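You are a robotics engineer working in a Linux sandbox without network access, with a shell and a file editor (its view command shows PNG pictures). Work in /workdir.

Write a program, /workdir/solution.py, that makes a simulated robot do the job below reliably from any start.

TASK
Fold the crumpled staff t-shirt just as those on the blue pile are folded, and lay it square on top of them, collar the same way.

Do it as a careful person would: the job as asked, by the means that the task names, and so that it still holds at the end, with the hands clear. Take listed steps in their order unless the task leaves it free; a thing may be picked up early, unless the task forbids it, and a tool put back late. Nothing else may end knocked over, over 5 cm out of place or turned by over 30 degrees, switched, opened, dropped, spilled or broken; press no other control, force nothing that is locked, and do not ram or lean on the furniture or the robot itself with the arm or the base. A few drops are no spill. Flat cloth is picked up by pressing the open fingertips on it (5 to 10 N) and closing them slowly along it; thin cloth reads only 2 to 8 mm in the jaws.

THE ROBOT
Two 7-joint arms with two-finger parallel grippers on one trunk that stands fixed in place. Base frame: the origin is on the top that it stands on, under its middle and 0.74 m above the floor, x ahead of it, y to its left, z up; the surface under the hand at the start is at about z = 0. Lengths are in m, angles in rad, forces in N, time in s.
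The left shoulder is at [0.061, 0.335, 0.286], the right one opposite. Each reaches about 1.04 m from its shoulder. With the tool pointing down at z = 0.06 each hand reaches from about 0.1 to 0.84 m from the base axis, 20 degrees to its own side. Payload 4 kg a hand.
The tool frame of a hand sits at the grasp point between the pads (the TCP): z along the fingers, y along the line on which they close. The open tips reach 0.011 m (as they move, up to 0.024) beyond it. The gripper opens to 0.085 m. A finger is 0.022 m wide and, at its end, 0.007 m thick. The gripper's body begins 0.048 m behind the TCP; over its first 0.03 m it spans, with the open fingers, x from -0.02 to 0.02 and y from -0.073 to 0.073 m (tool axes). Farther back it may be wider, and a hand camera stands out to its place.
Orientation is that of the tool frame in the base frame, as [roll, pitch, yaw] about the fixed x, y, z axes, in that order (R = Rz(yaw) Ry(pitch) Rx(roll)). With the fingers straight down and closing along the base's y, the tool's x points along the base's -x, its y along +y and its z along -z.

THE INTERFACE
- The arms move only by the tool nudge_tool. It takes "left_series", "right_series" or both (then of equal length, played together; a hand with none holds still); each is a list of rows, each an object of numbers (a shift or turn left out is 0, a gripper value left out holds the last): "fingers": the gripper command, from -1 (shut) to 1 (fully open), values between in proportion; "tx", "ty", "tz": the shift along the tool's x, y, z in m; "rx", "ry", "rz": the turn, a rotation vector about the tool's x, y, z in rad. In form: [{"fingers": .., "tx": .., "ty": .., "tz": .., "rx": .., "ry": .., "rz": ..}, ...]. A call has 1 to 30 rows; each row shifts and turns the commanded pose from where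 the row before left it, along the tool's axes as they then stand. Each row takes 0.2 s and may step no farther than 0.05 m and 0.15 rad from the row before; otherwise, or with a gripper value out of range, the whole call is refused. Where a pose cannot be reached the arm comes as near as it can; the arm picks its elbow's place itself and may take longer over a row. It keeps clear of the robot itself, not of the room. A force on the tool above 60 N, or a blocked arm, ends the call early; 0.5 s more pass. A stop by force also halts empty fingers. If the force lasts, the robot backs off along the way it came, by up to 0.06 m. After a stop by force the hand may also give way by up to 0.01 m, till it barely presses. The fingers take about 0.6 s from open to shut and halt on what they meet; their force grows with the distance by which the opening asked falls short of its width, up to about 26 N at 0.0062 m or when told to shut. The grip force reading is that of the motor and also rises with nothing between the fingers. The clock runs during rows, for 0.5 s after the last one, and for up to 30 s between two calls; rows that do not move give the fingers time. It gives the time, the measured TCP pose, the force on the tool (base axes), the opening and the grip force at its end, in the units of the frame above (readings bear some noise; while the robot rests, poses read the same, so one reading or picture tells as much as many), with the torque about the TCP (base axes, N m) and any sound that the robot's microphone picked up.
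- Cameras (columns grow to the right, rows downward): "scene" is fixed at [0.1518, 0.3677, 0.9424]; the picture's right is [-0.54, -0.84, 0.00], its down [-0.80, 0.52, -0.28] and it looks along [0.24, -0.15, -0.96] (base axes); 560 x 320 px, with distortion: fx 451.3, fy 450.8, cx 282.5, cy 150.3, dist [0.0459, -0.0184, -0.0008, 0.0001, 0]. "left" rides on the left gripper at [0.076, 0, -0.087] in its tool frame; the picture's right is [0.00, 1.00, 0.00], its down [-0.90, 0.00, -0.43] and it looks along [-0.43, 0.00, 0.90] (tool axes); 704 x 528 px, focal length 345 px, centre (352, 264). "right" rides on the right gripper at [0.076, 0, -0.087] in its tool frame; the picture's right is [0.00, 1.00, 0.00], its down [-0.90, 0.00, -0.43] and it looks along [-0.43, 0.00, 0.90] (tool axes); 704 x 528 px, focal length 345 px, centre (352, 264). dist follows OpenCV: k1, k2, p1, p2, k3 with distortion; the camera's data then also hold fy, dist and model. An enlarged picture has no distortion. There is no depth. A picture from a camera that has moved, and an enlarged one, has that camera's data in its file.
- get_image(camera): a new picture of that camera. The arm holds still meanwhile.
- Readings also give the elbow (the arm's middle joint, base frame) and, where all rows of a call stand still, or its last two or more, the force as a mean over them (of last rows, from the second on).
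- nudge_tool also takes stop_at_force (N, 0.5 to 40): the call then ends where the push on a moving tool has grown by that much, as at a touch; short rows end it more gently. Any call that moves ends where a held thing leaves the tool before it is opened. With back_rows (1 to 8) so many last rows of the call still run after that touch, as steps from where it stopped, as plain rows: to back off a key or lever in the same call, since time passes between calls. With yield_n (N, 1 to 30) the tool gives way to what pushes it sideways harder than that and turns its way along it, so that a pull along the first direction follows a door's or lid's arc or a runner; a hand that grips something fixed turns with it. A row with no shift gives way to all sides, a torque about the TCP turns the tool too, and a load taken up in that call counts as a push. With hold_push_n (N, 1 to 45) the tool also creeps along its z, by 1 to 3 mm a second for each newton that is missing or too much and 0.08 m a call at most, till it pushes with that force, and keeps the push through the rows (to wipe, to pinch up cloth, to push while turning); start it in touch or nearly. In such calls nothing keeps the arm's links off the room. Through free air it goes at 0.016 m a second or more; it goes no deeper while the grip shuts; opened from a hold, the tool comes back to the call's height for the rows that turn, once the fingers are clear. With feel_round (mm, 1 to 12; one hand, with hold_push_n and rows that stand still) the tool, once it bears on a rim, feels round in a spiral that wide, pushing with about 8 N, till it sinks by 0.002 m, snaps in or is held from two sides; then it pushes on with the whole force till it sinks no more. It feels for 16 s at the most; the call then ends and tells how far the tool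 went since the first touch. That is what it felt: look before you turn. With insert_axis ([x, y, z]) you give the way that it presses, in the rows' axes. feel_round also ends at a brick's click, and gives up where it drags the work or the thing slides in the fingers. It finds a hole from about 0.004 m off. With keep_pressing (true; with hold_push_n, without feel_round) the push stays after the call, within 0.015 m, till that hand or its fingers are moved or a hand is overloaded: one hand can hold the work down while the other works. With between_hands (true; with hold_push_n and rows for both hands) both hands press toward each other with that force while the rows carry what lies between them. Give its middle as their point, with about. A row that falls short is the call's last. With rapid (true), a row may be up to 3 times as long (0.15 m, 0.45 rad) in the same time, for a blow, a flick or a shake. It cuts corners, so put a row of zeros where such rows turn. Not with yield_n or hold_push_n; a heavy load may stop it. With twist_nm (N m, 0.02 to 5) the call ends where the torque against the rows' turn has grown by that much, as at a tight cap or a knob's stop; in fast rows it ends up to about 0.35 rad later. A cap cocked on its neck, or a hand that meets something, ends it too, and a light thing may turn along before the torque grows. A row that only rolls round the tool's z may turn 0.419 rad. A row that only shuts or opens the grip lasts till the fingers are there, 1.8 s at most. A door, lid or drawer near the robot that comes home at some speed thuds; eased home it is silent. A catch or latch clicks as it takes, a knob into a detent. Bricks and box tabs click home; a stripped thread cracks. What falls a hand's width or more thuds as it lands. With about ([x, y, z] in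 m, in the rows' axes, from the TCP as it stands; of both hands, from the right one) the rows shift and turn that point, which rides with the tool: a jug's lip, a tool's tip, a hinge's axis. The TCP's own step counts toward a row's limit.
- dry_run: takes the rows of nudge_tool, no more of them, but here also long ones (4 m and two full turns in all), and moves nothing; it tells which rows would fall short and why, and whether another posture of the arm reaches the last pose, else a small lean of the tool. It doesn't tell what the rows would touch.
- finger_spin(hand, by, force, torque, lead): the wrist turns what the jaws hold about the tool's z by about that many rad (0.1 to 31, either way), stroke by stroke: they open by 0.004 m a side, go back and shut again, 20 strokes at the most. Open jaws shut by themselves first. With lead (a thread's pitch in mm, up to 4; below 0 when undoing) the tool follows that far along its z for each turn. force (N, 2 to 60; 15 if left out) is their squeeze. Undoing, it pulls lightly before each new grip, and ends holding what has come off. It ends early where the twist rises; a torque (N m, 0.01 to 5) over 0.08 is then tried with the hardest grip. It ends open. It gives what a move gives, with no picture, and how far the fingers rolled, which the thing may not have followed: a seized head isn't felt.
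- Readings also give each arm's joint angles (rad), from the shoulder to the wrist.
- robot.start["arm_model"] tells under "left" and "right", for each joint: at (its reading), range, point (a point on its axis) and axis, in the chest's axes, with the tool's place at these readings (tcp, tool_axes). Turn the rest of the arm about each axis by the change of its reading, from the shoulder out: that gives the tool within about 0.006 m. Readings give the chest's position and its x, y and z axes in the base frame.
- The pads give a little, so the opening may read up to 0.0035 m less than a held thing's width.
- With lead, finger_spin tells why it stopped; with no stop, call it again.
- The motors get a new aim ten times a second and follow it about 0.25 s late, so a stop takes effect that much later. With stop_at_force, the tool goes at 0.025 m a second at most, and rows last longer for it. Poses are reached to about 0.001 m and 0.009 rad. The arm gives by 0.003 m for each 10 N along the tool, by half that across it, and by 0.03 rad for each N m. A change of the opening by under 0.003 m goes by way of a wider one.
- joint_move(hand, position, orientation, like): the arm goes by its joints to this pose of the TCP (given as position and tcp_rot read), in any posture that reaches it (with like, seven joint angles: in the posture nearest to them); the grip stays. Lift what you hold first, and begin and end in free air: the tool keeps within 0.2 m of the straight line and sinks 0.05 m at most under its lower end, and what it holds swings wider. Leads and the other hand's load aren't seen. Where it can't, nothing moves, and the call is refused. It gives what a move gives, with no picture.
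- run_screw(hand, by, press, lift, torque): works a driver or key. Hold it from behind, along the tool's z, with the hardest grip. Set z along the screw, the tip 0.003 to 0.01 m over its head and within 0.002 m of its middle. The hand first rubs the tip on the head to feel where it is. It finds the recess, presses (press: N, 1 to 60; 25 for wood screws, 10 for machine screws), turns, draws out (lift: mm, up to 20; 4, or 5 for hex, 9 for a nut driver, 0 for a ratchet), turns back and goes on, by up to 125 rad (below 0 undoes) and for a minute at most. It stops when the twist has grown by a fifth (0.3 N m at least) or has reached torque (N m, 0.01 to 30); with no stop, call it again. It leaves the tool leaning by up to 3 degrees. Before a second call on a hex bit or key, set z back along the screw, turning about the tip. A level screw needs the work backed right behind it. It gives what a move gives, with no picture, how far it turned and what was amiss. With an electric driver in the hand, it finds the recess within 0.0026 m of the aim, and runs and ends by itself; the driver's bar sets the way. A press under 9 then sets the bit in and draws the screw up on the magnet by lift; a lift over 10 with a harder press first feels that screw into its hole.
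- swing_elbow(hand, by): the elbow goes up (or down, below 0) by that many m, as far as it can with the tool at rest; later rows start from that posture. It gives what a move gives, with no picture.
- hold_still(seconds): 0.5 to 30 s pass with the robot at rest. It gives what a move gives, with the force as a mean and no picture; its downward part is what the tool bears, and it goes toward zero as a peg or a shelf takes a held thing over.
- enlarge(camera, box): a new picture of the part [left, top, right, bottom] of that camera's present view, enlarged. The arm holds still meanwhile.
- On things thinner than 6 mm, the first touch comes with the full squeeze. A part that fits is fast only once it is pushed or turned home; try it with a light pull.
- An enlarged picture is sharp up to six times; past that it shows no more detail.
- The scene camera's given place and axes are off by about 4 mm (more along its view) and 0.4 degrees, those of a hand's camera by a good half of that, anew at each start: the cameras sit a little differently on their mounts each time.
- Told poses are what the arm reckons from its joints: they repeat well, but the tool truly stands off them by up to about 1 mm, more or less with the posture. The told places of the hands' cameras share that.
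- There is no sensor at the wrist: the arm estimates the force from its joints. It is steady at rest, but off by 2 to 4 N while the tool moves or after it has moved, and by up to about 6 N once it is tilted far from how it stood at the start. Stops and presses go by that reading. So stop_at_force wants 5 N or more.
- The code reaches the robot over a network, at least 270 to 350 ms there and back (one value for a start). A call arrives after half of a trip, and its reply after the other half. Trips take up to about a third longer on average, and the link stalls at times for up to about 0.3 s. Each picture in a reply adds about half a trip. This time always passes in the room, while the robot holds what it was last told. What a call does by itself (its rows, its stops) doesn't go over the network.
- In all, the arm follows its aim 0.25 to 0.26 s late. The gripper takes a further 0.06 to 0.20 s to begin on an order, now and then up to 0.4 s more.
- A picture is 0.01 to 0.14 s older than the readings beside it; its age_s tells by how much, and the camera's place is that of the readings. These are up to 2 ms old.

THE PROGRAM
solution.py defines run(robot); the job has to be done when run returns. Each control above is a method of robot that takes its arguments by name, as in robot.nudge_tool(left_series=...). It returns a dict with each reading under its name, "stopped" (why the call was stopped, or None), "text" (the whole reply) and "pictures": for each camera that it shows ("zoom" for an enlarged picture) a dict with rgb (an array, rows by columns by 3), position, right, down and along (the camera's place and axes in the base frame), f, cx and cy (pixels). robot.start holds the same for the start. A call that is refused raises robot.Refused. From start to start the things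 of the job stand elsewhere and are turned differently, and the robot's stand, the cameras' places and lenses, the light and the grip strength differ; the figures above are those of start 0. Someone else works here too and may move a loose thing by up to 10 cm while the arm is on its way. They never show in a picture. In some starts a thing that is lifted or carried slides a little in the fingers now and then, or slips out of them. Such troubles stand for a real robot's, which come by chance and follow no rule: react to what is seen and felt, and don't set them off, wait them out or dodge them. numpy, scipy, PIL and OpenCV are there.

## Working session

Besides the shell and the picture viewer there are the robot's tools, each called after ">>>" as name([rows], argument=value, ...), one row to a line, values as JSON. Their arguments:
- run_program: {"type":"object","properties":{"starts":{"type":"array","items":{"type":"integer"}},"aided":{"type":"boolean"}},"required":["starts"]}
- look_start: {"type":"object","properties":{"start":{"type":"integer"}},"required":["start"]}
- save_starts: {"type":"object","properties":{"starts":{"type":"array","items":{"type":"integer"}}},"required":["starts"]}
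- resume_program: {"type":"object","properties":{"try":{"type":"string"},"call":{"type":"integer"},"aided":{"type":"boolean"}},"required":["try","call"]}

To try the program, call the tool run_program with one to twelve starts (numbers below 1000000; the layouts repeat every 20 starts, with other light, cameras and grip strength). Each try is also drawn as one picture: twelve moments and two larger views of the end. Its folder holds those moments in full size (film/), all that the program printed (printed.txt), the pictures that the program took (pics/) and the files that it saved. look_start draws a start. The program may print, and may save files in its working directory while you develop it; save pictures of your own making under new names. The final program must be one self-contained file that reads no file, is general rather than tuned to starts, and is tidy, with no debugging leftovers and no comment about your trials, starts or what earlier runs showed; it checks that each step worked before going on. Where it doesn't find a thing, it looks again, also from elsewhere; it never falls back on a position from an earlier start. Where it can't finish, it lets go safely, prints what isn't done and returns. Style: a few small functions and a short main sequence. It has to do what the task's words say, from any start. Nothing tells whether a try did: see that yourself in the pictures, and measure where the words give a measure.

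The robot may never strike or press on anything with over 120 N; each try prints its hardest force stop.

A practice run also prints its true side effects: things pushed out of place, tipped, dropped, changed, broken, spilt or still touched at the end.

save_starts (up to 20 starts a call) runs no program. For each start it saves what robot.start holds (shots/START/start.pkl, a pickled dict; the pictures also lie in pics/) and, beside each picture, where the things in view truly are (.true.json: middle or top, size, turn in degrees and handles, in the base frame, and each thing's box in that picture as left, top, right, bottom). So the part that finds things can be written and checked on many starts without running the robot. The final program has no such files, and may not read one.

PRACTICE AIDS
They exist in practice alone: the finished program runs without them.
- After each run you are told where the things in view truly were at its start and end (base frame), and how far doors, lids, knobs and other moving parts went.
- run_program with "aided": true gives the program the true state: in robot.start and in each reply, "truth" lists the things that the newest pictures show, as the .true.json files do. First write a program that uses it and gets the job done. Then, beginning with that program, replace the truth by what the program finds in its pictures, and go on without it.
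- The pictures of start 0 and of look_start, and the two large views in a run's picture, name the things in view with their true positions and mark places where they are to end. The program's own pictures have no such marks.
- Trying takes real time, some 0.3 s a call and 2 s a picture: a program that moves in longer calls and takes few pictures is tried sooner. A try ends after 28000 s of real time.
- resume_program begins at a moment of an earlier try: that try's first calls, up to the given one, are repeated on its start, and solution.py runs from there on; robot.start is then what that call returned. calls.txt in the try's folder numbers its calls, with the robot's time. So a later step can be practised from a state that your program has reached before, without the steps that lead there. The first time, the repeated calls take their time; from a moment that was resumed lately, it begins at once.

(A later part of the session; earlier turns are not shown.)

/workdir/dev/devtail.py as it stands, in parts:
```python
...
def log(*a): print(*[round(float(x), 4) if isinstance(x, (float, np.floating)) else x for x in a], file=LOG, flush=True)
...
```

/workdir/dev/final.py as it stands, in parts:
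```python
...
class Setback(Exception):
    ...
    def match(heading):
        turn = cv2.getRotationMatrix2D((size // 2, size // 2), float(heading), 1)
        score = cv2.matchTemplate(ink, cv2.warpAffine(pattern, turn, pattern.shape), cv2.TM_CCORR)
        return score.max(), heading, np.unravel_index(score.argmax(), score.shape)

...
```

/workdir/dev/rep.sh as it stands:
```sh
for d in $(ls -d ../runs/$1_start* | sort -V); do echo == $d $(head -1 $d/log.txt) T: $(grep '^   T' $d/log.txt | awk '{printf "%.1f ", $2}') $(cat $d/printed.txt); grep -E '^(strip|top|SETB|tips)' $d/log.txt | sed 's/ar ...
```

```bash
cd /workdir/dev; sh rep.sh 028; grep -n 'slide' ../runs/028_start98/log.txt | cut -c1-200
```

```text
== ../runs/028_start92 {} T: 3.9 3.9 4.0 4.1 4.2 4.3 5.0 5.8
tips [0.3856 0.0491] [(([0.3759, 0.0492]), 70.8468201919239)]
strip 0.351 0.3107 0.5783 slant -0.0048 -0.0034 -0.0073 (([0.4402, 0.211 ]), -90.0, 0.964272)
top [ 0.012  -0.1312 -0.0066  0.0157  3.0546] over 0.0069 0.0157 -0.0044 0.0163 [0.016 0.008] (2.5, 0.9521107)
top [ 0.008  -0.13   -0.0068  0.0151  0.696 ] over 0.0079 0.0151 -0.0035 0.0159 [0.014 0.006] (0.0, 0.96304154)
== ../runs/028_start93 {} T: 3.1 3.0 3.3 2.9 3.2 3.7 4.1 4.7
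tips [0.3857 0.0522] [(([0.388 , 0.0653]), 60.067301497683815)]
strip 0.3385 0.3118 0.591 slant -0.0064 0.0025 -0.0062 (([0.4399, 0.1985]), -90.0, 0.96160203)
top [ 0.016  -0.15   -0.0046  0.0161  1.864 ] over 0.009 0.0161 0.0073 0.011 [ 0.014 -0.002] (2.5, 0.95723385)
top [ 0.012  -0.1463 -0.0039  0.0157  0.1477] over 0.0094 0.0157 0.0037 0.0115 [ 0.014 -0.004] (0.0, 0.96833795)
== ../runs/028_start94 {} T: 1.2 1.6 1.2 1.6 2.2 2.3 2.4 3.7
tips [0.385  0.0512] [(([0.3898, 0.0466]), 76.40108049080801)]
strip 0.3631 0.3181 0.5893 slant 0.0008 -0.0156 0.0024 (([0.4277, 0.2351]), -94.5, 0.97133744)
top [ 0.0034 -0.1398  0.007   0.0116  3.9139] over 0.0087 0.0107 0.0116 0.0135 [ 0.002 -0.014] (4.5, 0.93794996)
top [ 0.0004 -0.1381  0.0072  0.0126  1.8724] over 0.0088 0.0098 0.0126 0.013 [-0.002 -0.016] (2.0, 0.9595054)
== ../runs/028_start95 {} T: 0.3 0.1 0.2 0.2 0.5 0.7 0.5 0.8 1.8
tips [0.383  0.0526] [(([0.3948, 0.0575]), 72.76554533629613)]
strip 0.3435 0.3181 0.5935 slant -0.0036 -0.0054 -0.004 (([0.4398, 0.2135]), -90.0, 0.9603978)
top [ 0.014  -0.1487  0.0051  0.0195  4.4543] over 0.0027 0.0195 0.0128 0.0023 [ 0.012 -0.016] (10.0, 0.91360366)
top [ 0.01   -0.1458  0.0045  0.0192  3.4101] over 0.0029 0.0192 0.0122 0.0019 [ 0.008 -0.018] (5.0, 0.9465505)
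top [ 0.0037 -0.1446  0.0058  0.0164  2.6898] over 0.0031 0.0164 0.0109 0.0023 [ 0.004 -0.018] (2.0, 0.9605032)
top [ 0.003  -0.144   0.0072  0.014   1.1321] over 0.0032 0.014 0.0117 0.0022 [ 0.    -0.018] (0.0, 0.9665707)
== ../runs/028_start96 {} T: -1.0 -0.8 -0.7 -0.7 -0.5 -0.5 -0.5 0.2 1.3
tips [0.3825 0.051 ] [(([0.392 , 0.0609]), 65.80803345907455)]
strip 0.3658 0.3188 0.5919 slant -0.002 -0.0139 -0.0064 (([0.429 , 0.2278]), -90.0, 0.9621727)
top [ 0.0076 -0.1574  0.0109  0.0152  1.5448] over 0.0088 0.0082 0.0152 0.0111 [ 0.008 -0.024] (3.5, 0.9428478)
== ../runs/028_start97 {} T: 0.8 0.8 0.8 1.6 2.2 2.5 3.5
tips [0.3839 0.0536] [(([0.3907, 0.0506]), 68.16814360993678)]
strip 0.3371 0.3218 0.5915 slant -0.0026 -0.0072 -0.0023 (([0.4381, 0.2111]), -92.0, 0.9702564)
top [ 0.0028 -0.1428  0.0145  0.0164  2.8232] over 0.0061 0.0062 0.0164 0.0117 [-0.008 -0.022] (0.0, 0.96501356)
top [-0.0003 -0.1414  0.0153  0.0187  0.9746] over 0.0066 0.005 0.0187 0.0115 [-0.01  -0.024] (-2.0, 0.9702413)
== ../runs/028_start98 {} T: 0.0 0.2 0.2 0.3 0.3 0.4 0.4 1.2 1.9 Not done: the shirt does not lie neatly folded on the pile (its edges are out of line).
tips [0.3853 0.0524] [(([0.3895, 0.0634]), 69.7138940912115)]
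strip 0.3567 0.3221 0.5941 slant -0.0008 -0.0123 -0.0003 (([0.4385, 0.2287]), -92.0, 0.9732523)
top [ 0.018  -0.1454  0.0011  0.0196  7.6502] over 0.007 0.0196 0.0047 0.0089 [ 0.002 -0.016] (6.0, 0.93964416)
top [-0.0076 -0.1518  0.0306  0.0327  4.7016] over 0.0228 -0.0037 0.0327 0.003 [-0.024 -0.046] (4.5, 0.8974882)
top [-0.0204 -0.1479  0.0251  0.03    3.3115] over 0.0281 -0.0039 0.03 0.0022 [-0.03  -0.028] (-4.5, 0.9639458)
top [-0.0385 -0.1415  0.0201  0.0497  5.4979] over 0.0497 -0.0037 0.0238 0.0027 [-0.04  -0.004] (-9.5, 0.9359641)
== ../runs/028_start99 {} T: -1.4 -1.0 -0.8 -1.1 -1.0 0.0 1.0
tips [0.3825 0.0526] [(([0.3844, 0.0422]), 77.65721780135765)]
strip 0.3538 0.3204 0.5939 slant 0.0001 -0.017 -0.0016 (([0.431 , 0.2218]), -94.0, 0.96694785)
top [ 0.029  -0.147  -0.0011  0.0197 10.2124] over 0.0068 0.0197 0.0043 0.0134 [ 0.012 -0.008] (8.5, 0.9210438)
top [ 0.014  -0.1461  0.001   0.009   1.0826] over 0.0085 0.009 0.0054 0.0136 [ 0.   -0.01] (-2.0, 0.968881)
== ../runs/028_start101 {} T: -1.5 -1.5 -1.6 -1.4 -1.2 -0.9 -0.6 0.1
tips [0.3831 0.0511] [(([0.3914, 0.0463]), 73.23977282827127)]
strip 0.3517 0.3277 0.5934 slant -0.0014 -0.0122 -0.0025 (([0.4465, 0.2157]), -92.0, 0.9697333)
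top [ 0.0058 -0.1428  0.0134  0.0148  3.1445] over 0.0057 0.0099 0.0148 0.0119 [ 0.006 -0.016] (-1.5, 0.94980246)
top [ 0.0062 -0.1419  0.0131  0.0147  1.5939] over 0.0058 0.0091 0.0147 0.0121 [ 0.002 -0.018] (-4.0, 0.96649563)
== ../runs/028_start102 {} T: -1.1 -1.2 -1.5 -1.3 -1.0 -0.8 0.4
tips [0.3811 0.0532] [(([0.4069, 0.0622]), 69.18311116372433)]
strip 0.3628 0.3241 0.5918 slant -0.0007 -0.0145 -0.0021 (([0.4238, 0.2308]), -92.0, 0.97378105)
top [ 0.022  -0.1441 -0.0028  0.019   2.7179] over 0.006 0.019 0.0008 0.0138 [ 0.012 -0.026] (7.0, 0.9470423)
top [ 0.011  -0.1409 -0.0017  0.0159  0.877 ] over 0.0066 0.0159 -0.0004 0.0138 [ 0.004 -0.028] (2.0, 0.97066194)
== ../runs/028_start103 {} T: -0.1 -0.2 -0.4 -0.8 -0.8 -0.2 0.7 2.0
tips [0.3822 0.0539] [(([0.3845, 0.0441]), 73.67423870714933)]
strip 0.3382 0.3162 0.5945 slant -0.0036 -0.0044 -0.0029 (([0.4316, 0.2102]), -90.0, 0.9685998)
top [ 0.0041 -0.1515  0.0118  0.0167  5.536 ] over 0.0047 0.0085 0.0167 0.0065 [ 0.   -0.03] (5.0, 0.94539106)
top [ 0.0034 -0.1492  0.0114  0.0188  1.8128] over 0.0051 0.0073 0.0188 0.0067 [-0.004 -0.03 ] (1.5, 0.97142166)
== ../runs/028_start104 {} T: -0.2 -0.3 -0.4 -0.3 -0.1 0.1 0.1 0.8 1.1
tips [0.3828 0.0529] [(([0.3955, 0.0587]), 68.12698884949978)]
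strip 0.3615 0.3244 0.5931 slant -0.0011 -0.0111 -0.0002 (([0.4386, 0.2255]), -93.5, 0.9715334)
top [ 0.025  -0.1349 -0.0025  0.0112  3.0278] over 0.0084 0.0112 0.0084 0.0146 [ 0.01  -0.006] (12.0, 0.92581093)
top [ 0.018  -0.1349 -0.003   0.0089  0.4889] over 0.0083 0.005 0.0089 0.0146 [ 0.004 -0.012] (3.5, 0.96241283)
top [ 0.011  -0.1333  0.0025  0.0103  0.245 ] over 0.0085 -0.0002 0.0103 0.0142 [-0.002 -0.012] (0.0, 0.9698116)
113:  [slide/square_up] real 1930 t 228.8 | l [0.0724, 0.6865, 0.0748] F [-0.8, -2.3, 4.9] o 0.0255 q [-1.0, 0.5, 0.5, 2.3, -0.1, 0.3, -0.1] 
114:  [slide/square_up] real 1990 t 230.8 | l [0.0717, 0.6864, 0.0722] F [-1.3, -2.9, 3.5] o 0.0255 q [-1.0, 0.5, 0.5, 2.3, -0.1, 0.3, -0.1] 
115:  [slide/square_up] real 2048 t 232.8 | l [0.071, 0.6865, 0.0697] F [-0.4, -1.7, 3.1] o 0.0281 q [-1.0, 0.5, 0.5, 2.3, -0.1, 0.2, -0.1] 
116:  [slide/square_up] real 2090 t 234.3 | l [0.0703, 0.687, 0.0679] F [-0.5, -2.8, 5.6] o 0.0285 q [-1.0, 0.5, 0.5, 2.3, -0.1, 0.2, -0.1] 
117:  [slide/square_up] real 2135 t 235.7 | l [0.0698, 0.6871, 0.0672] F [-2.1, -4.1, 7.8] o 0.0289 q [-1.0, 0.5, 0.5, 2.3, -0.1, 0.2, -0.1] 
118:  [slide/square_up] real 2157 t 237.6 | l [0.0549, 0.6894, 0.0681] F [2.7, -0.4, 5.5] o 0.0281 q [-1.1, 0.5, 0.5, 2.3, -0.1, 0.2, -0.0] 
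119:  [slide/square_up] real 2166 t 238.6 | l [0.0617, 0.6813, 0.1047] F [-0.3, 0.1, 0.4] o 0.0247 q [-0.9, 0.4, 0.6, 2.3, -0.0, 0.3, -0.1] 
124:  [slide/square_up] real 2180 t 244.8 | l [0.2197, 0.8617, 0.0736] F [-0.4, 0.1, 2.0] o 0.0517 q [-0.6, 0.8, 0.7, 1.8, -0.1, 0.3, -1.0] 
125:  [slide/square_up] real 2193 t 246.3 | l [0.2189, 0.8632, 0.0718] F [1.5, -1.2, 4.3] o 0.0517 q [-0.6, 0.8, 0.7, 1.8, -0.1, 0.3, -1.0] 
126:  [slide/square_up] real 2207 t 247.7 | l [0.2185, 0.8631, 0.0709] F [1.6, -1.6, 6.2] o 0.0521 q [-0.6, 0.8, 0.7, 1.8, -0.1, 0.3, -1.0] 
127:  [slide/square_up] real 2229 t 249.9 | l [0.218, 0.8892, 0.0696] F [-0.7, -2.4, 1.1] o 0.0517 q [-0.6, 0.9, 0.7, 1.7, -0.1, 0.4, -1.0] 
128:  [slide/square_up] real 2239 t 251.1 | l [0.2295, 0.8719, 0.1039] F [-1.4, -0.1, 1.4] o 0.0513 q [-0.5, 0.8, 0.8, 1.8, -0.1, 0.4, -1.0] 
133:  [slide/square_up] real 2250 t 257.2 | l [0.2084, 0.8665, 0.0741] F [-0.1, -0.3, 0.3] o 0.0513 q [-0.6, 0.8, 0.7, 1.8, -0.1, 0.3, -0.9] 
134:  [slide/square_up] real 2262 t 258.6 | l [0.2064, 0.8682, 0.0708] F [-0.3, -1.1, 3.4] o 0.0521 q [-0.6, 0.8, 0.7, 1.8, -0.1, 0.3, -0.9] 
135:  [slide/square_up] real 2277 t 260.1 | l [0.2051, 0.8693, 0.0695] F [-0.6, -1.0, 4.2] o 0.0521 q [-0.6, 0.8, 0.7, 1.8, -0.1, 0.3, -0.9] 
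136:  [slide/square_up] real 2292 t 261.5 | l [0.2045, 0.8699, 0.0686] F [-0.5, -2.1, 4.9] o 0.0524 q [-0.6, 0.9, 0.7, 1.8, -0.1, 0.3, -0.9] 
137:  [slide/square_up] real 2322 t 264.1 | l [0.207, 0.8907, 0.068] F [-0.6, 0.2, 2.1] o 0.0517 q [-0.6, 0.9, 0.7, 1.8, -0.1, 0.3, -0.9] 
138:  [slide/square_up] real 2333 t 265.9 | l [0.2169, 0.8735, 0.102] F [0.5, 0.0, -1.4] o 0.0517 q [-0.6, 0.8, 0.8, 1.8, -0.1, 0.4, -0.9] 
```

```bash
cd /workdir/dev; cat > t14.py <<'E'
import re,sys,glob
import numpy as np
for run in sys.argv[1:]:
  for d in sorted(glob.glob(f'../runs/{run}_start*'), key=lambda s:int(s.split('start')[1])):
    L=open(d+'/log.txt').read().split('\n')
    prev=None; cur=[]; last_real=0
    for l in L:
        m=re.match(r'\s+\[(.*?)\] real (\d+) t ([\d.]+) \| l \[(.*?)\] F \[(.*?)\] o ([\d.]+)',l)
        if m:
            real=int(m[2])
            if m[1].startswith('slide'):
                p=eval(m[4]);F=eval(m[5]); cur.append(f"{real-last_real:3d}s z{p[2]*1000:.0f} F{F[2]:4.1f}")
                pos=p
            last_real=real
        if l.startswith('top'):
            v=[float(x) for x in re.findall(r'-?\d+\.?\d*(?:e-?\d+)?',l.split('over')[0])]
            s=f"f{v[0]*1000:3.0f} a{v[2]*1000:3.0f} r{v[4]:4.1f}"
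            if cur: print(d.split('/')[-1].replace('_start','-'),prev,'->',s,'y%.2f'%pos[1],'|',' | '.join(cur[:-1]))
            prev=s; cur=[]
E
python3 t14.py 022 025 026 028
```

```text
022-55 f 18 a  7 r 3.6 -> f  6 a  9 r 1.4 y0.68 |  19s z75 F 5.1 |  24s z75 F 5.4 |  35s z75 F 0.7
022-56 f  3 a 12 r 5.2 -> f -1 a 12 r 2.6 y0.68 |  15s z74 F 3.7 |  28s z74 F 4.6 |  43s z74 F 2.7
022-56 f -1 a 12 r 2.6 -> f -6 a 16 r 1.8 y0.69 |  12s z74 F 5.2 |  21s z74 F 5.4 |  26s z74 F 4.0
022-57 f  0 a 30 r 4.6 -> f  1 a 26 r 1.1 y0.87 |  13s z76 F-0.4 |  25s z73 F 3.2 |  57s z75 F-0.1
022-57 f  1 a 26 r 1.1 -> f  1 a 21 r 1.0 y0.88 |  15s z76 F 0.0 |  23s z74 F 0.0 |  35s z74 F 0.5
022-57 f  1 a 21 r 1.0 -> f  4 a 21 r 0.5 y0.88 |   9s z75 F-0.8 |  14s z73 F 1.1 |  21s z72 F 0.2
022-58 f  6 a -0 r 2.7 -> f  5 a  2 r 0.5 y0.69 |  14s z73 F 4.8 |  19s z73 F 3.4 |  17s z73 F 1.8
022-59 f  3 a 11 r 4.4 -> f -2 a 12 r 3.0 y0.67 |   9s z75 F 4.1 |  12s z75 F 5.8 |  17s z75 F 4.4
022-59 f -2 a 12 r 3.0 -> f -4 a 12 r 0.8 y0.67 |   8s z75 F 5.7 |  12s z75 F 7.3 |  16s z74 F 6.1
022-61 f  4 a -2 r 7.5 -> f  4 a -1 r 4.3 y0.69 |  14s z74 F10.7 |  29s z75 F 5.3 |  38s z76 F 1.4
022-61 f  4 a -1 r 4.3 -> f  3 a -3 r 2.6 y0.69 |  14s z74 F 9.5 |  24s z75 F 3.9 |  28s z75 F 1.2
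022-61 f  3 a -3 r 2.6 -> f  2 a -2 r 1.5 y0.69 |  10s z74 F 8.4 |  15s z75 F 3.7 |  18s z76 F 0.7
022-62 f 16 a 25 r 6.0 -> f -6 a 23 r 2.7 y0.87 |  18s z77 F 2.8 |  41s z75 F 4.2 |  49s z74 F 2.1
022-62 f -6 a 23 r 2.7 -> f-17 a 22 r 3.2 y0.87 |  12s z77 F 1.3 |  20s z75 F 3.4 |  26s z74 F 1.8
022-62 f-17 a 22 r 3.2 -> f-28 a 18 r 2.4 y0.87 |   8s z76 F 2.1 |  13s z74 F 3.1 |  22s z73 F 3.5
022-64 f-11 a 22 r 2.2 -> f-10 a 19 r 0.8 y0.87 |  10s z74 F-0.1 |  19s z72 F 5.6 |  35s z71 F 2.7
022-64 f-10 a 19 r 0.8 -> f-11 a 19 r 0.5 y0.87 |  16s z74 F 1.3 |  38s z72 F 5.5 |  35s z72 F 1.1
022-64 f-11 a 19 r 0.5 -> f -9 a 17 r 0.6 y0.87 |  13s z73 F 2.2 |  20s z72 F 4.3 |  24s z70 F 2.2
022-65 f  6 a -8 r 6.2 -> f  5 a -8 r 1.8 y0.69 |  12s z75 F-0.2 |  19s z71 F 3.1 |  27s z71 F 2.4
022-66 f 22 a 22 r 4.3 -> f 16 a 27 r 0.7 y0.87 |  18s z75 F 8.9 |  34s z77 F 5.6 |  31s z79 F-0.7
022-66 f 16 a 27 r 0.7 -> f 16 a 24 r 1.0 y0.87 |  12s z74 F 9.6 |  20s z74 F 4.6 |  24s z78 F 0.9
022-66 f 16 a 24 r 1.0 -> f 12 a 26 r 0.6 y0.87 |  10s z72 F 5.4 |  14s z73 F 3.1 |  22s z76 F-0.7
025-67 f 13 a 12 r 7.4 -> f 11 a 13 r 4.8 y0.69 |  10s z75 F 9.3 |  15s z76 F 6.4 |  17s z76 F 4.1
025-67 f 11 a 13 r 4.8 -> f  6 a 12 r 3.9 y0.69 |   7s z76 F 7.7 |  11s z76 F 6.4 |  12s z76 F 3.3
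025-67 f  6 a 12 r 3.9 -> f  7 a 12 r 2.9 y0.69 |   7s z75 F10.4 |  11s z76 F 6.7 |  10s z75 F 3.1
025-68 f  9 a  4 r 4.2 -> f  4 a  6 r 3.0 y0.69 |  13s z75 F 3.2 |  21s z74 F 4.8 |  32s z74 F 4.1
025-68 f  4 a  6 r 3.0 -> f  3 a  6 r 1.5 y0.69 |  11s z76 F 3.9 |  22s z75 F 5.3 |  34s z75 F 3.7
025-69 f  4 a -3 r 3.1 -> f  3 a -2 r 0.9 y0.69 |  16s z74 F 6.3 |  19s z74 F 6.0 |  29s z75 F 4.9
025-70 f  2 a 11 r 8.2 -> f -1 a 11 r 4.9 y0.69 |  15s z79 F 2.4 |  22s z78 F 2.7 |  20s z75 F 1.7
025-70 f -1 a 11 r 4.9 -> f -2 a 11 r 3.4 y0.69 |   9s z78 F 0.7 |  13s z76 F 2.8 |  13s z75 F 2.6
025-70 f -2 a 11 r 3.4 -> f -4 a 11 r 1.8 y0.69 |   7s z78 F 2.6 |  13s z76 F 2.9 |  13s z76 F 1.6
025-71 f-13 a 17 r 2.0 -> f-13 a 16 r 1.2 y0.87 |  13s z73 F 3.1 |  20s z72 F 4.5 |  24s z71 F 1.4
025-71 f-13 a 16 r 1.2 -> f-13 a 15 r 0.3 y0.87 |  11s z73 F 2.2 |  23s z72 F 3.9 |  35s z71 F 1.8
025-72 f  4 a 13 r 8.7 -> f  2 a 13 r 3.4 y0.68 |  15s z75 F10.2 |  17s z76 F 6.7 |  23s z75 F 2.0
025-72 f  2 a 13 r 3.4 -> f  1 a 14 r 1.5 y0.68 |  17s z74 F10.4 |  22s z75 F 6.2 |  25s z74 F 1.7
025-73 f -1 a  5 r 9.8 -> f-13 a  8 r 9.8 y0.69 |  21s z74 F 2.3 |  68s z73 F 2.5 |  55s z72 F 3.1
025-74 f 14 a  1 r 3.3 -> f 10 a -0 r 2.2 y0.69 |  15s z75 F 9.2 |  24s z75 F 7.7 |  27s z76 F 6.8
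025-75 f -4 a 10 r 6.1 -> f -4 a 10 r 3.7 y0.69 |  12s z76 F 7.6 |  19s z76 F 6.0 |  24s z76 F 3.7
025-75 f -4 a 10 r 3.7 -> f -6 a 11 r 1.9 y0.69 |  10s z76 F 5.8 |  26s z76 F 5.4 |  26s z76 F 2.9
025-76 f 18 a -7 r 3.0 -> f  4 a -8 r 1.6 y0.69 |   9s z72 F11.9 |  10s z72 F 7.5 |  14s z74 F 3.9
025-77 f  2 a 19 r 6.4 -> f  2 a 16 r 4.0 y0.87 |  10s z81 F 0.7 |  17s z76 F 1.4 |  27s z74 F 1.4
025-77 f  2 a 16 r 4.0 -> f  2 a 15 r 0.9 y0.88 |  18s z82 F 0.5 |  22s z76 F 1.1 |  30s z72 F 2.1
026-79 f 25 a -8 r 3.2 -> f 13 a -6 r 0.8 y0.68 |  15s z75 F 4.3 |  25s z74 F 5.6 |  47s z74 F 3.1
026-81 f 20 a -9 r 5.7 -> f 11 a -9 r 1.5 y0.69 |  14s z76 F 0.6 |  21s z73 F 3.7 |  34s z71 F 1.9
026-82 f 23 a -9 r 4.2 -> f 16 a -9 r 0.5 y0.69 |  16s z75 F 8.0 |  31s z75 F 6.6 |  53s z74 F 2.0
026-82 f 16 a -9 r 0.5 -> f 11 a-10 r 0.4 y0.69 |  13s z74 F 8.4 |  25s z75 F 6.5 |  39s z74 F 3.3
026-83 f 39 a  8 r 4.8 -> f 26 a  8 r 1.3 y0.67 |  16s z72 F 9.7 |  17s z70 F 6.9 |  30s z71 F 1.6
026-83 f 26 a  8 r 1.3 -> f 22 a 11 r 0.6 y0.67 |  10s z71 F 9.1 |  14s z71 F 7.1 |  21s z72 F 2.9
026-83 f 22 a 11 r 0.6 -> f 20 a 12 r 0.6 y0.67 |  15s z71 F 9.8 |  13s z70 F 6.5 |  21s z71 F 3.0
026-84 f 17 a -6 r 5.8 -> f 13 a -5 r 0.9 y0.69 |  18s z73 F10.2 |  25s z73 F 6.9 |  44s z74 F 4.1
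026-86 f 16 a 12 r 3.6 -> f 13 a 12 r 1.2 y0.67 |  20s z73 F10.4 |  24s z73 F 7.3 |  42s z73 F 2.6
026-87 f  4 a  5 r 4.0 -> f -9 a 16 r 3.8 y0.69 |  12s z72 F 2.9 |  24s z72 F 3.6 |  77s z70 F 2.5
026-88 f 16 a -7 r 4.0 -> f 12 a -7 r 1.4 y0.69 |  30s z70 F 9.4 |  28s z69 F 6.3 |  37s z73 F 6.0
026-90 f 15 a 13 r 6.5 -> f 12 a 13 r 3.4 y0.68 |  16s z74 F 8.9 |  22s z75 F 6.6 |  26s z74 F 3.4
026-90 f 12 a 13 r 3.4 -> f  9 a 15 r 0.8 y0.68 |  14s z74 F 9.3 |  21s z74 F 7.8 |  22s z75 F 4.4
026-91 f 36 a -0 r 4.2 -> f 25 a  2 r 0.3 y0.67 |  16s z78 F 1.4 |  20s z76 F 3.8 |  55s z73 F 2.0
026-91 f 25 a  2 r 0.3 -> f 22 a -0 r-0.4 y0.67 |  12s z77 F 1.1 |  14s z75 F 2.6 |  22s z73 F 3.3
026-91 f 22 a -0 r-0.4 -> f 21 a  0 r-0.5 y0.67 |  15s z78 F 2.2 |  12s z75 F 1.9 |  20s z73 F 3.1
028-92 f 12 a -7 r 3.1 -> f  8 a -7 r 0.7 y0.69 |  10s z74 F10.8 |  14s z74 F 9.8 |  18s z74 F 7.2
028-93 f 16 a -5 r 1.9 -> f 12 a -4 r 0.1 y0.67 |  12s z71 F 5.4 |  18s z70 F10.1 |  27s z70 F 7.0
028-94 f  3 a  7 r 3.9 -> f  0 a  7 r 1.9 y0.68 |  14s z76 F 3.2 |  23s z74 F 7.2 |  27s z74 F 6.5
028-95 f 14 a  5 r 4.5 -> f 10 a  4 r 3.4 y0.68 |  12s z79 F 0.3 |  24s z74 F 3.9 |  25s z74 F 6.9 |  32s z74 F 4.6
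028-95 f 10 a  4 r 3.4 -> f  4 a  6 r 2.7 y0.68 |  11s z78 F-0.8 |  20s z75 F 3.9 |  27s z74 F 4.0
028-95 f  4 a  6 r 2.7 -> f  3 a  7 r 1.1 y0.68 |  10s z79 F-0.4 |  18s z75 F 2.9 |  19s z74 F 4.3 |  22s z75 F 2.1
028-97 f  3 a 14 r 2.8 -> f -0 a 15 r 1.0 y0.68 |   8s z74 F 6.4 |  13s z74 F 7.8 |  15s z74 F 5.5
028-98 f 18 a  1 r 7.7 -> f -8 a 31 r 4.7 y0.68 |  14s z75 F 4.9 |  60s z72 F 3.5 |  58s z70 F 3.1 |  42s z68 F 5.6 |  45s z67 F 7.8 |  22s z68 F 5.5
028-98 f -8 a 31 r 4.7 -> f-20 a 25 r 3.3 y0.87 |   8s z74 F 2.0 |  13s z72 F 4.3 |  14s z71 F 6.2 |  22s z70 F 1.1
028-98 f-20 a 25 r 3.3 -> f-38 a 20 r 5.5 y0.87 |   8s z74 F 0.3 |  12s z71 F 3.4 |  15s z70 F 4.2 |  15s z69 F 4.9 |  30s z68 F 2.1
028-99 f 29 a -1 r10.2 -> f 14 a  1 r 1.1 y0.68 |  14s z74 F 9.9 |  18s z74 F 8.1 |  45s z74 F 5.9
028-101 f  6 a 13 r 3.1 -> f  6 a 13 r 1.6 y0.68 |  13s z76 F 5.6 |  22s z75 F 6.7 |  20s z75 F 7.8 |  25s z74 F 4.8
028-102 f 22 a -3 r 2.7 -> f 11 a -2 r 0.9 y0.68 |  16s z73 F10.3 |  25s z73 F 9.5 |  39s z74 F 7.0
028-103 f  4 a 12 r 5.5 -> f  3 a 11 r 1.8 y0.67 |  13s z74 F 2.4 |  22s z73 F 6.6 |  26s z73 F 5.9
028-104 f 25 a -2 r 3.0 -> f 18 a -3 r 0.5 y0.69 |  13s z76 F 3.7 |  21s z74 F 6.3 |  21s z74 F 7.4 |  39s z74 F 4.0
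028-104 f 18 a -3 r 0.5 -> f 11 a  2 r 0.2 y0.69 |  11s z76 F 1.6 |  15s z74 F 5.1 |  23s z74 F 3.4
```

```bash
cd /workdir/runs/028_start98; ls; ls pics | head -80; cat calls.txt | cut -c1-150 | tail -45
```

```text
calls.txt
film
film.png
log.txt
p_h0_left.pkl
p_h1_left.pkl
p_h2_left.pkl
p_h3_left.pkl
p_v0_left.pkl
p_v1_left.pkl
p_v2_left.pkl
p_v3_left.pkl
p_v4_left.pkl
p_v4b_left.pkl
p_v4c_left.pkl
p_v4d_left.pkl
p_vp_left.pkl
p_vs_left.pkl
p_vsb_left.pkl
p_vsc_left.pkl
pics
printed.txt
solution.py
000_left.json
000_left.png
000_right.json
000_right.png
000_scene.json
000_scene.png
006_left.json
006_left.png
009_left.json
009_left.png
011_left.json
011_left.png
015_left.json
015_left.png
017_left.json
017_left.png
029_left.json
029_left.png
033_left.json
033_left.png
053_left.json
053_left.png
057_left.json
057_left.png
083_left.json
083_left.png
086_left.json
086_left.png
090_left.json
090_left.png
110_left.json
110_left.png
120_left.json
120_left.png
128_left.json
128_left.png
137_left.json
137_left.png
65 170.9 s get_image
66 173.2 s joint_move
67 175.7 s joint_move
68 179.0 s nudge_tool
69 179.3 s get_image
70 181.1 s nudge_tool
71 182.6 s nudge_tool
72 184.0 s nudge_tool
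73 185.4 s nudge_tool
74 187.8 s nudge_tool
75 194.4 s nudge_tool
76 198.6 s nudge_tool
77 203.4 s nudge_tool
78 206.8 s nudge_tool
79 211.0 s nudge_tool
80 214.0 s nudge_tool
81 217.0 s nudge_tool
82 219.8 s nudge_tool
83 223.0 s nudge_tool
84 225.2 s nudge_tool
85 225.5 s get_image
86 228.8 s nudge_tool
87 230.8 s nudge_tool
88 232.8 s nudge_tool
89 234.3 s nudge_tool
90 235.7 s nudge_tool
91 237.6 s nudge_tool
92 238.6 s nudge_tool
93 241.2 s nudge_tool
94 241.5 s get_image
95 244.8 s nudge_tool
96 246.3 s nudge_tool
97 247.7 s nudge_tool
98 249.9 s nudge_tool
99 251.1 s nudge_tool
100 253.6 s nudge_tool
101 253.9 s get_image
102 257.2 s nudge_tool
103 258.6 s nudge_tool
104 260.1 s nudge_tool
105 261.5 s nudge_tool
106 264.1 s nudge_tool
107 265.9 s nudge_tool
108 269.1 s nudge_tool
109 269.5 s get_image
```

```bash
cd /workdir/dev; cat t4.py; python3 t4.py 028 'v4,v4b,v4c,v4d' 98,99,95 0.001 1
```

```text
from viz import *
import glob,sys,re
run=sys.argv[1]; tags=sys.argv[2].split(','); rows=[]
res=float(sys.argv[4]) if len(sys.argv)>4 else 0.002
for d in sorted(glob.glob(f'/workdir/runs/{run}_start*'),key=lambda d:int(re.findall(r'start(\d+)',d)[0])):
  s=re.findall(r'start(\d+)',d)[0]
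  if len(sys.argv)>3 and sys.argv[3]!='all' and s not in sys.argv[3].split(','): continue
  if not glob.glob(f'{d}/p_{tags[0].rstrip("*")}_*.pkl'): continue
  ims=[]; H=int(0.47/res)
  for t in tags:
    pile=t[1]=='4'; z,xr,yr=(.05,(-.04,0.43),(.58,.98)) if pile else (.01,(0.19,0.66),(-.05,.72))
    f=sorted(glob.glob(f'{d}/p_{t}_*.pkl'),key=lambda n:n.split('/p_')[1].split('_')[0])
    if f:
      im=ortho(load(f[-1]),z=z,xr=xr,yr=yr,res=res,grid=not pile); b=im[...,0][im[...,0]>im[...,2]*1.5]; im=np.clip(im*(170/np.median(b)),0,255).astype(np.uint8); t=f[-1].split('/p_')[1].split('_')[0]
      if pile: cv2.rectangle(im,(int((yr[1]-.943)/res),int((xr[1]-.372)/res)),(int((yr[1]-.659)/res),int((xr[1]-.012)/res)),(0,255,255),1)
    else: im=np.zeros((H,int((yr[1]-yr[0])/res),3),np.uint8)
    im=cv2.copyMakeBorder(im,0,max(0,H-im.shape[0]),0,0,0)[:H]; cv2.putText(im,s+' '+t,(25,30),0,.5,(255,0,255),2); ims.append(im)
  rows.append(np.hstack(ims))
cv2.imwrite('o.png',sheet(rows,int(sys.argv[5]) if len(sys.argv)>5 else 1,1))
```

View /workdir/dev/o.png

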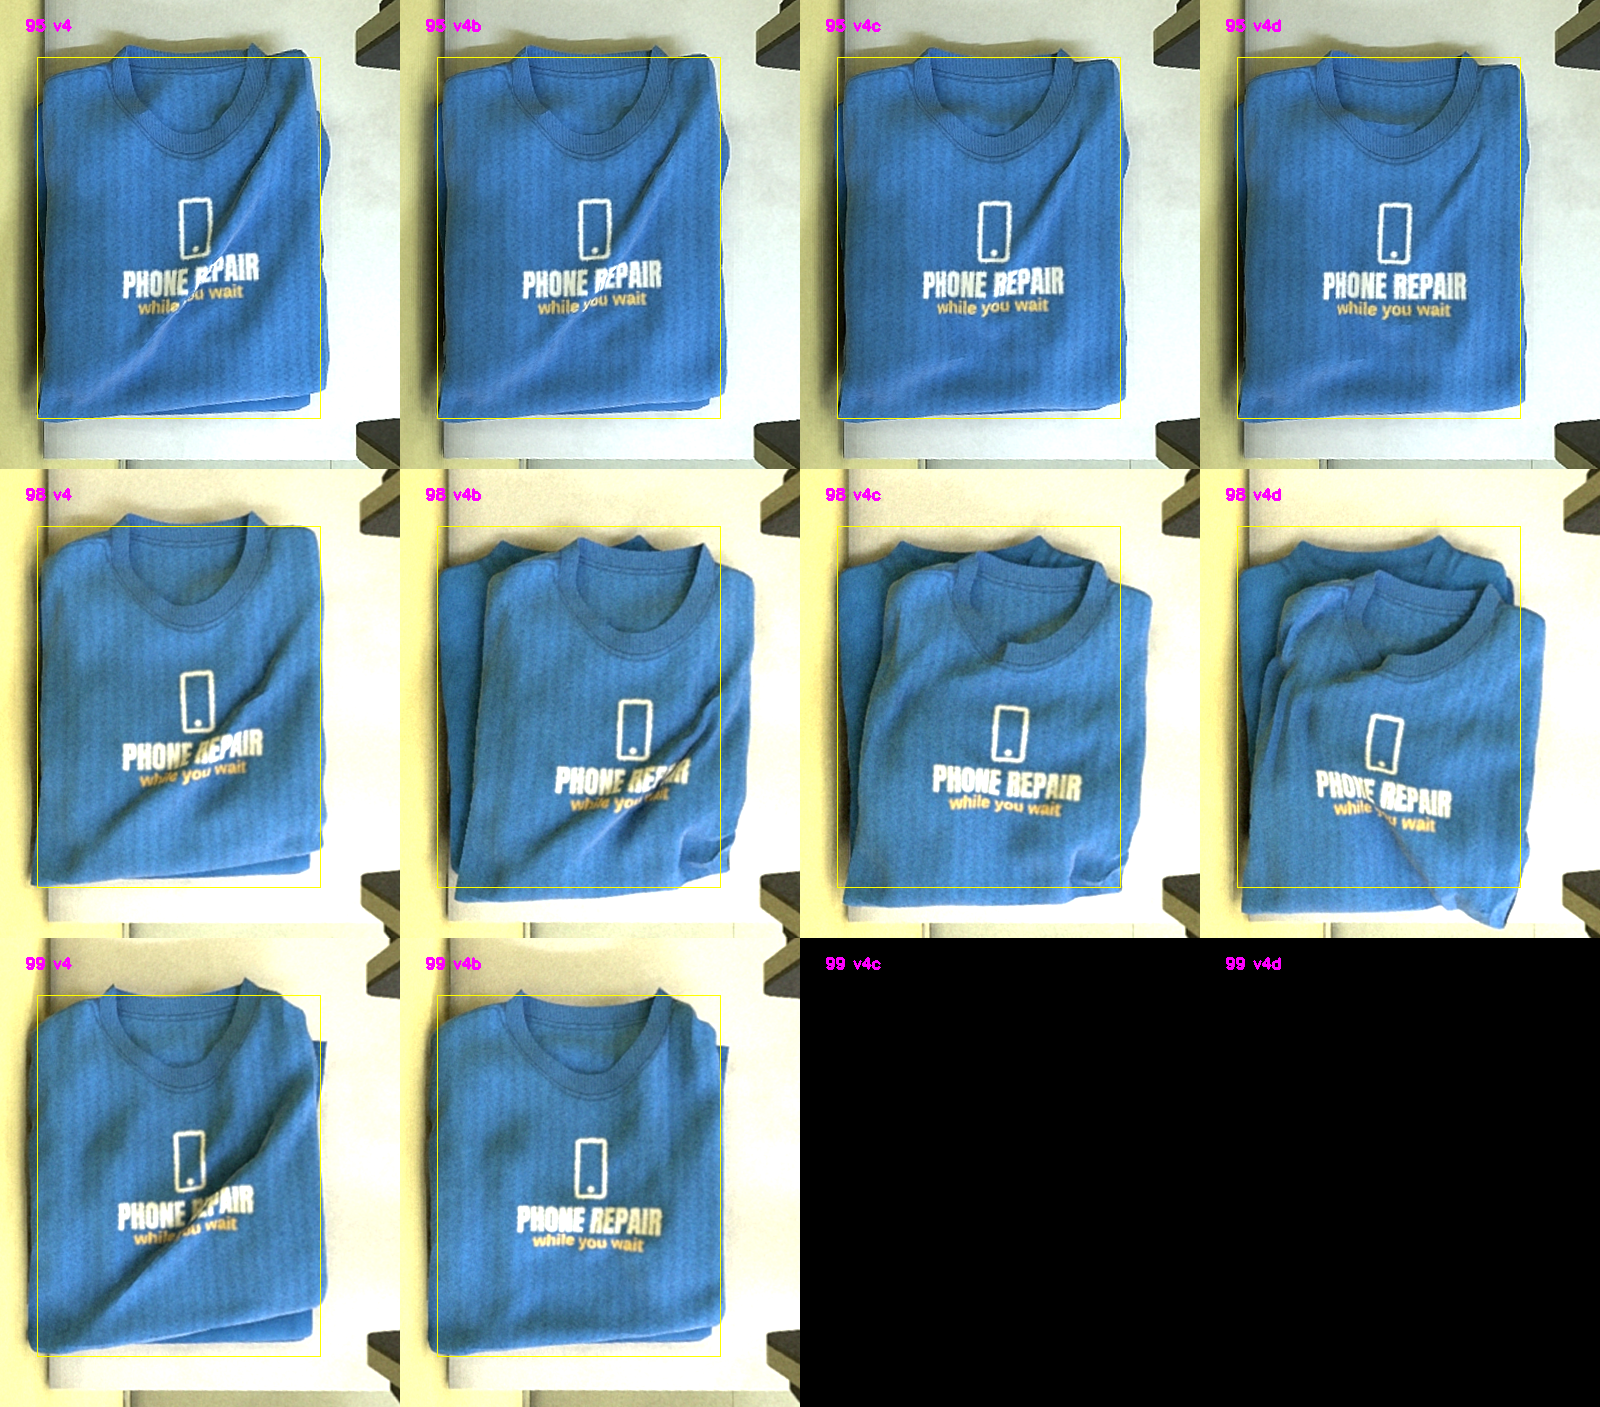

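```bash
cd /workdir/runs; grep -H -E 'SETBACK|SHORT' */log.txt | cut -c1-160 | tail -40; grep -h '^moved' 02[2568]*/log.txt | awk '{print $3}' | sort -g | tail -5; for r in 022_start62 025_start73 026_start87; do grep -H '^top' $r/log.txt | sed 's/array//g' | cut -c1-200; done; cat ../dev/mock.py
```

```text
016_start23/log.txt:SETBACK fold sides: stopped in row 15 (right hand): the held thing left the tool; the commanded pose is now the measured one
016_start23/log.txt:SETBACK fold sides: the fingers caught no cloth
016_start23/log.txt:SETBACK fold sides: the fingers caught no cloth
016_start26/log.txt:SETBACK square up: the controller broke the call off; the robot may have moved
016_start27/log.txt:SETBACK square up: the controller broke the call off; the robot may have moved
016_start28/log.txt:SETBACK fold sides: stopped in row 24 (right hand): the held thing left the tool; the commanded pose is now the measured one
016_start29/log.txt:SETBACK fold sides: stopped in row 5 (left hand): the held thing left the tool; the commanded pose is now the measured one
016_start29/log.txt:SETBACK fold sides: the hem is not in view
016_start29/log.txt:SETBACK fold sides: the hem is not in view
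018_start48/log.txt:SETBACK fold sides: it found no way there; nothing moved
018_start50/log.txt:SETBACK fold onto pile: stopped in row 3 (left hand): the held thing left the tool; the commanded pose is now the measured one
020_start44/log.txt:SETBACK fold sides: stopped in row 1 (right hand): the held thing left the tool; the commanded pose is now the measured one
020_start44/log.txt:SETBACK fold sides: the shirt is not in view
020_start44/log.txt:SETBACK fold sides: the shirt is not in view
022_start54/log.txt:SETBACK fold sides: stopped in row 16 (left hand): the held thing left the tool; the commanded pose is now the measured one
022_start54/log.txt:SETBACK fold sides: the front of the shirt is not in view
022_start54/log.txt:SETBACK fold sides: the front of the shirt is not in view
022_start63/log.txt:SETBACK turn over: stopped in row 9 (left hand): the force on the tool passed its limit at 60 N (the readings are from after the stop); the 
022_start63/log.txt:SETBACK turn over: the left hand holds no cloth
022_start63/log.txt:SETBACK turn over: the left hand holds no cloth
025_start74/log.txt:SETBACK fold sides: it found no way there; nothing moved
026_start81/log.txt:SETBACK fold sides: it found no way there; nothing moved
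026_start85/log.txt:SETBACK fold onto pile: the left hand holds no cloth
026_start85/log.txt:SETBACK fold onto pile: it found no way there; nothing moved
026_start85/log.txt:SETBACK fold onto pile: the left hand holds no cloth
028_start96/log.txt:SHORT right 0.0107
028_start98/log.txt:SHORT right 0.0115
0.1681
0.1703
0.1745
0.1754
0.1782
022_start62/log.txt:top [ 0.016  -0.1685  0.0251  0.0293  6.0427] over 0.0059 0.0293 0.0271 0.0019 [-0.004 -0.05 ] (7.5, 0.92551666)
022_start62/log.txt:top [-0.0057 -0.1651  0.0227  0.0266  2.6918] over 0.0122 0.0161 0.0266 0.004 [-0.016 -0.04 ] (-3.5, 0.963629)
022_start62/log.txt:top [-0.017  -0.1556  0.0218  0.0249  3.1969] over 0.0194 0.0014 0.0249 0.0142 [-0.026 -0.026] (-7.0, 0.9583634)
022_start62/log.txt:top [-0.0275 -0.1428  0.0182  0.039   2.3621] over 0.039 -0.0046 0.0205 0.0157 [-0.038 -0.012] (-10.5, 0.95088834)
025_start73/log.txt:top [-0.0007 -0.1289  0.0052  0.017   9.8298] over 0.0056 0.0034 0.017 0.0118 [-0.014  0.018] (3.5, 0.9145544)
025_start73/log.txt:top [-0.0128 -0.1294  0.008   0.0216  9.8398] over 0.0191 -0.0059 0.0216 0.0084 [-0.028  0.012] (2.0, 0.921442)
026_start87/log.txt:top [ 0.0039 -0.1305  0.0046  0.015   4.0384] over 0.003 0.015 0.0089 0.0101 [ 0.002 -0.01 ] (-2.0, 0.953563)
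026_start87/log.txt:top [-0.0093 -0.1297  0.0158  0.0235  3.7531] over 0.0202 -0.0041 0.0235 0.0049 [-0.02 -0.02] (-3.5, 0.95256656)
"""Kinematic stand-in for the robot: checks rows, reach and clearances."""
import sys, pickle, numpy as np, os, copy
sys.path.insert(0, '/workdir/dev')
from scipy.spatial.transform import Rotation as Rot
import kin
def seg(a, b, n=8): return a + np.linspace(0, 1, n)[:, None] * (b - a)
def spheres(h, q):
    P, R, pts, _ = kin.fk(h, q)
    out = [(seg(pts[0] * [1, 1, 0], pts[1], 6), .05, 'base'), (seg(pts[1], pts[3]), .052, 'upper'), (seg(pts[3], pts[5]), .045, 'fore'),
           (seg(pts[5], P - R[:, 2] * .09), .042, 'wrist'), ((P + R @ [.076, 0, -.087])[None], .025, 'cam'), ((P + R @ [.06, 0, -.16])[None], .035, 'vis'),
           ((P + R @ [-.045, 0, -.11])[None], .022, 'plug'), (seg(P - R[:, 2] * .06, P - R[:, 2] * .03, 2), .02, 'finger')]
    return out
BOXES = dict(mast=((-.08, -.04, 0), (.05, .04, .35)), pole=((-.02, -.02, 0), (.02, .02, 1.5)), bottle=((.19, -.095, 0), (.24, -.045, .12)), rack=((.18, -.3, 0), (.25, -.14, .12)),
             envelopes=((-.02, -.17, 0), (.12, -.06, .25)), shelf=((-1, .7, .42), (-.03, .95, .46)), pile=((0.01, .655, 0), (.38, .945, .04)), tray=((.275, -.36, 0), (.455, -.005, .025)))
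UP = float(os.environ.get("UP", 0.07))
SRC = os.environ.get('SRC', '013_start2')
class Refused(Exception): pass
class Mock:
    Refused = Refused; fake = True
    def __init__(s, start=0):
        s.start = pickle.load(open(f'/workdir/shots/{start}/start.pkl', 'rb'))
        s.q = {h: np.array(s.start[h + '_joint angles']) for h in ('left', 'right')}
        s.g = dict(left=1., right=1.); s.t = 0; s.calls = 0; s.verbose = False
    def reply(s, text=''):
        r = dict(stopped=None, text=text, t=round(s.t, 1), pictures={})
        for h in s.q:
            P, R, pts, _ = kin.fk(h, s.q[h])
            r[h + '_position'] = P.round(4).tolist(); r[h + '_tcp_rot'] = Rot.from_matrix(R).as_euler('xyz').round(4).tolist()
            r[h + '_force'] = (-getattr(s, 'F', 0) * R[:, 2]).tolist(); r[h + '_opening'] = max(0.004, (s.g[h] + 1) * 0.0425); r[h + '_grip_force'] = 0
            r[h + '_joint angles'] = s.q[h].round(2).tolist(); r[h + '_elbow'] = pts[3].round(3).tolist()
        return r
    def check(s, warn):
        S = {h: spheres(h, s.q[h]) for h in s.q}
        for h in S:
            for p, r, name in S[h]:
                for k, d in (('wallx', .645 - p[:, 0].max() - r), ('wally', .945 - p[:, 1].max() - r), ('table', p[:, 2].min() - r if name not in ('base', 'finger') else 1)):
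                    if d < 0.01: warn[f'{h} {name} {k}'] = min(warn.get(f'{h} {name} {k}', 1), round(d, 3))
        for h in S:
            for p, r, name in S[h]:
                for k, (lo, hi) in BOXES.items():
                    d = np.linalg.norm(np.maximum(0, np.maximum(np.array(lo) - p, p - np.array(hi))), axis=1).min() - r
                    if d < 0.01 and name != 'base': warn[f'{h} {name} {k}'] = min(warn.get(f'{h} {name} {k}', 1), round(d, 3))
            own = {n: (p, r) for p, r, n in S[h]}
            for a in ('wrist', 'cam', 'vis', 'finger'):
                for b in ('base', 'upper'):
                    d = np.linalg.norm(own[a][0][:, None] - own[b][0][None], axis=2).min() - own[a][1] - own[b][1]
                    if d < 0.02: warn[f'{h} {a}-{b}'] = min(warn.get(f'{h} {a}-{b}', 1), round(d, 3))
            lim = np.array(kin.M[h]['range'])[:, 1]
            for j in range(7):
                if abs(s.q[h][j]) > lim[j] - 0.06: warn[f'{h} j{j + 1}'] = round(s.q[h][j], 2)
            if s.q[h][3] < 0.3: warn[f'{h} straight'] = round(s.q[h][3], 2)
        for p, r, n in S['left']:
            for p2, r2, n2 in S['right']:
                d = np.linalg.norm(p[:, None] - p2[None], axis=2).min() - r - r2
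                if d < 0.02: warn[f'L{n}-R{n2}'] = min(warn.get(f'L{n}-R{n2}', 1), round(d, 3))
    def solve(s, h, p, R):
        q = s.q[h].copy(); lim = np.array(kin.M[h]['range'])
        m = 0.3; push = np.clip(lim[:, 0] + m - q, 0, None) - np.clip(q - lim[:, 1] + m, 0, None)
        P, Q, pts, axs = kin.fk(h, q); J = np.vstack([np.cross(axs, P - pts).T, axs.T]); n = np.linalg.svd(J)[2][-1]
        up = np.r_[np.cross(axs[:3], pts[3] - pts[:3])[:, 2], np.zeros(4)]
        q = q + n * np.clip(n @ (0.3 * push + UP * up), -.1, .1)
        return kin.ik(h, p, R, q)
    def nudge_tool(s, left_series=None, right_series=None, rapid=False, **kw):
        ser = {h: v for h, v in (('left', left_series), ('right', right_series)) if v}
        n = len(next(iter(ser.values()))); assert all(len(v) == n for v in ser.values()) and 1 <= n <= 30, n
        pose = {h: kin.fk(h, s.q[h])[:2] for h in ser}; warn = {}; s.calls += 1; s.F = kw.get('hold_push_n', 0)
        for i in range(n):
            for h in ser:
                row = ser[h][i]; p, R = pose[h]
                t = np.array([row.get(k, 0) for k in ('tx', 'ty', 'tz')]); w = np.array([row.get(k, 0) for k in ('rx', 'ry', 'rz')])
                k = 3 if rapid else 1
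                if np.linalg.norm(t) > .05 * k or (np.linalg.norm(w) > .15 * k and not (np.linalg.norm(w[:2]) < 1e-6 and abs(w[2]) < .419)): raise Refused(f'row too long {h} {i} {t} {w}')
                if 'fingers' in row: assert -1 <= row['fingers'] <= 1; s.g[h] = row['fingers']
                pose[h] = p, R = p + R @ t, R @ Rot.from_rotvec(w).as_matrix()
                s.q[h], e = s.solve(h, p, R)
                if e > .003: warn[f'{h} SHORT'] = max(warn.get(f'{h} SHORT', 0), round(e, 3))
            s.check(warn)
        s.t += n * .2 + .85
        if warn: print('   WARN call', s.calls, {k: float(v) for k, v in warn.items()})
        return s.reply()
    def joint_move(s, hand, position, orientation, like=None):
        R = Rot.from_euler('xyz', orientation).as_matrix(); best = None; ref = np.array(like if like is not None else s.q[hand])
        for k in range(20):
            q, e = kin.ik(hand, np.array(position), R, ref + (k > 0) * np.random.randn(7) * .7)
            if e < .002 and (best is None or np.abs(q - ref).sum() < np.abs(best - ref).sum()): best = q
        if best is None: raise Refused('joint_move')
        s.q[hand] = best; s.t += 3; s.calls += 1
        return s.reply()
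    def hold_still(s, seconds): s.t += seconds; s.calls += 1; return s.reply()
    def swing_elbow(s, hand, by):
        s.calls += 1; s.t += 2; p, R, pts, _ = kin.fk(hand, s.q[hand]); z0 = pts[3, 2]
        for _ in range(60):
            P, Q, pts, axs = kin.fk(hand, s.q[hand]); n = np.linalg.svd(np.vstack([np.cross(axs, P - pts).T, axs.T]))[2][-1]
            slope = n @ np.r_[np.cross(axs[:3], pts[3] - pts[:3])[:, 2], np.zeros(4)]
            if abs(slope) < 0.003 or abs(pts[3, 2] - z0) > abs(by): break
            s.q[hand], _ = kin.ik(hand, p, R, s.q[hand] + n * 0.05 * np.sign(slope * by))
        return s.reply()
    def get_image(s, camera):
        import glob, cv2
        from viz import load, project
        f, names = sys._getframe(), []
        while f: names.append(f.f_code.co_name); f = f.f_back
        get = lambda tag: load(glob.glob(f'/workdir/runs/{SRC}/p_{tag}_*.pkl')[0])
        P, R = kin.fk(camera, s.q[camera])[:2]
        if 'survey_pile' in names and P[1] < 0.6 or 'bring_round' in names: pic = get('v0')
        elif 'turn_over' in names: pic = get('v1')
        elif 'fold_sides' in names: pic = get('v2')
        elif 'fold_onto_pile' in names: pic = get('v3')
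        elif 'square_up' in names: s.n4 = getattr(s, 'n4', 0) + 1; pic = get('v4' if s.n4 < 3 else 'v5')
        else:
            pic = get('pile'); new = dict(pic, position=pic['position'] + [P[0] - .19, 0, 0]); Q = np.array([[0, .6, .039], [.4, .6, .039], [.4, 1, .039], [0, 1, .039]])
            new['rgb'] = cv2.warpPerspective(pic['rgb'], cv2.getPerspectiveTransform(*[project(p, Q).astype(np.float32) for p in (pic, new)]), (704, 528)); pic = new
        r = s.reply(); r['pictures'] = {camera: pic}; s.t += .5; s.calls += 1; return r
if __name__ == '__main__':
    os.makedirs('/tmp/mock', exist_ok=True); os.chdir('/tmp/mock')
    import warnings; warnings.simplefilter('ignore')
    src = open('/workdir/solution.py').read()
    for st in sys.argv[1:]:
        print('=== start', st); ns = {}; exec(src, ns); m = Mock(int(st)); ns['run'](m); print('sim time', round(m.t))
```

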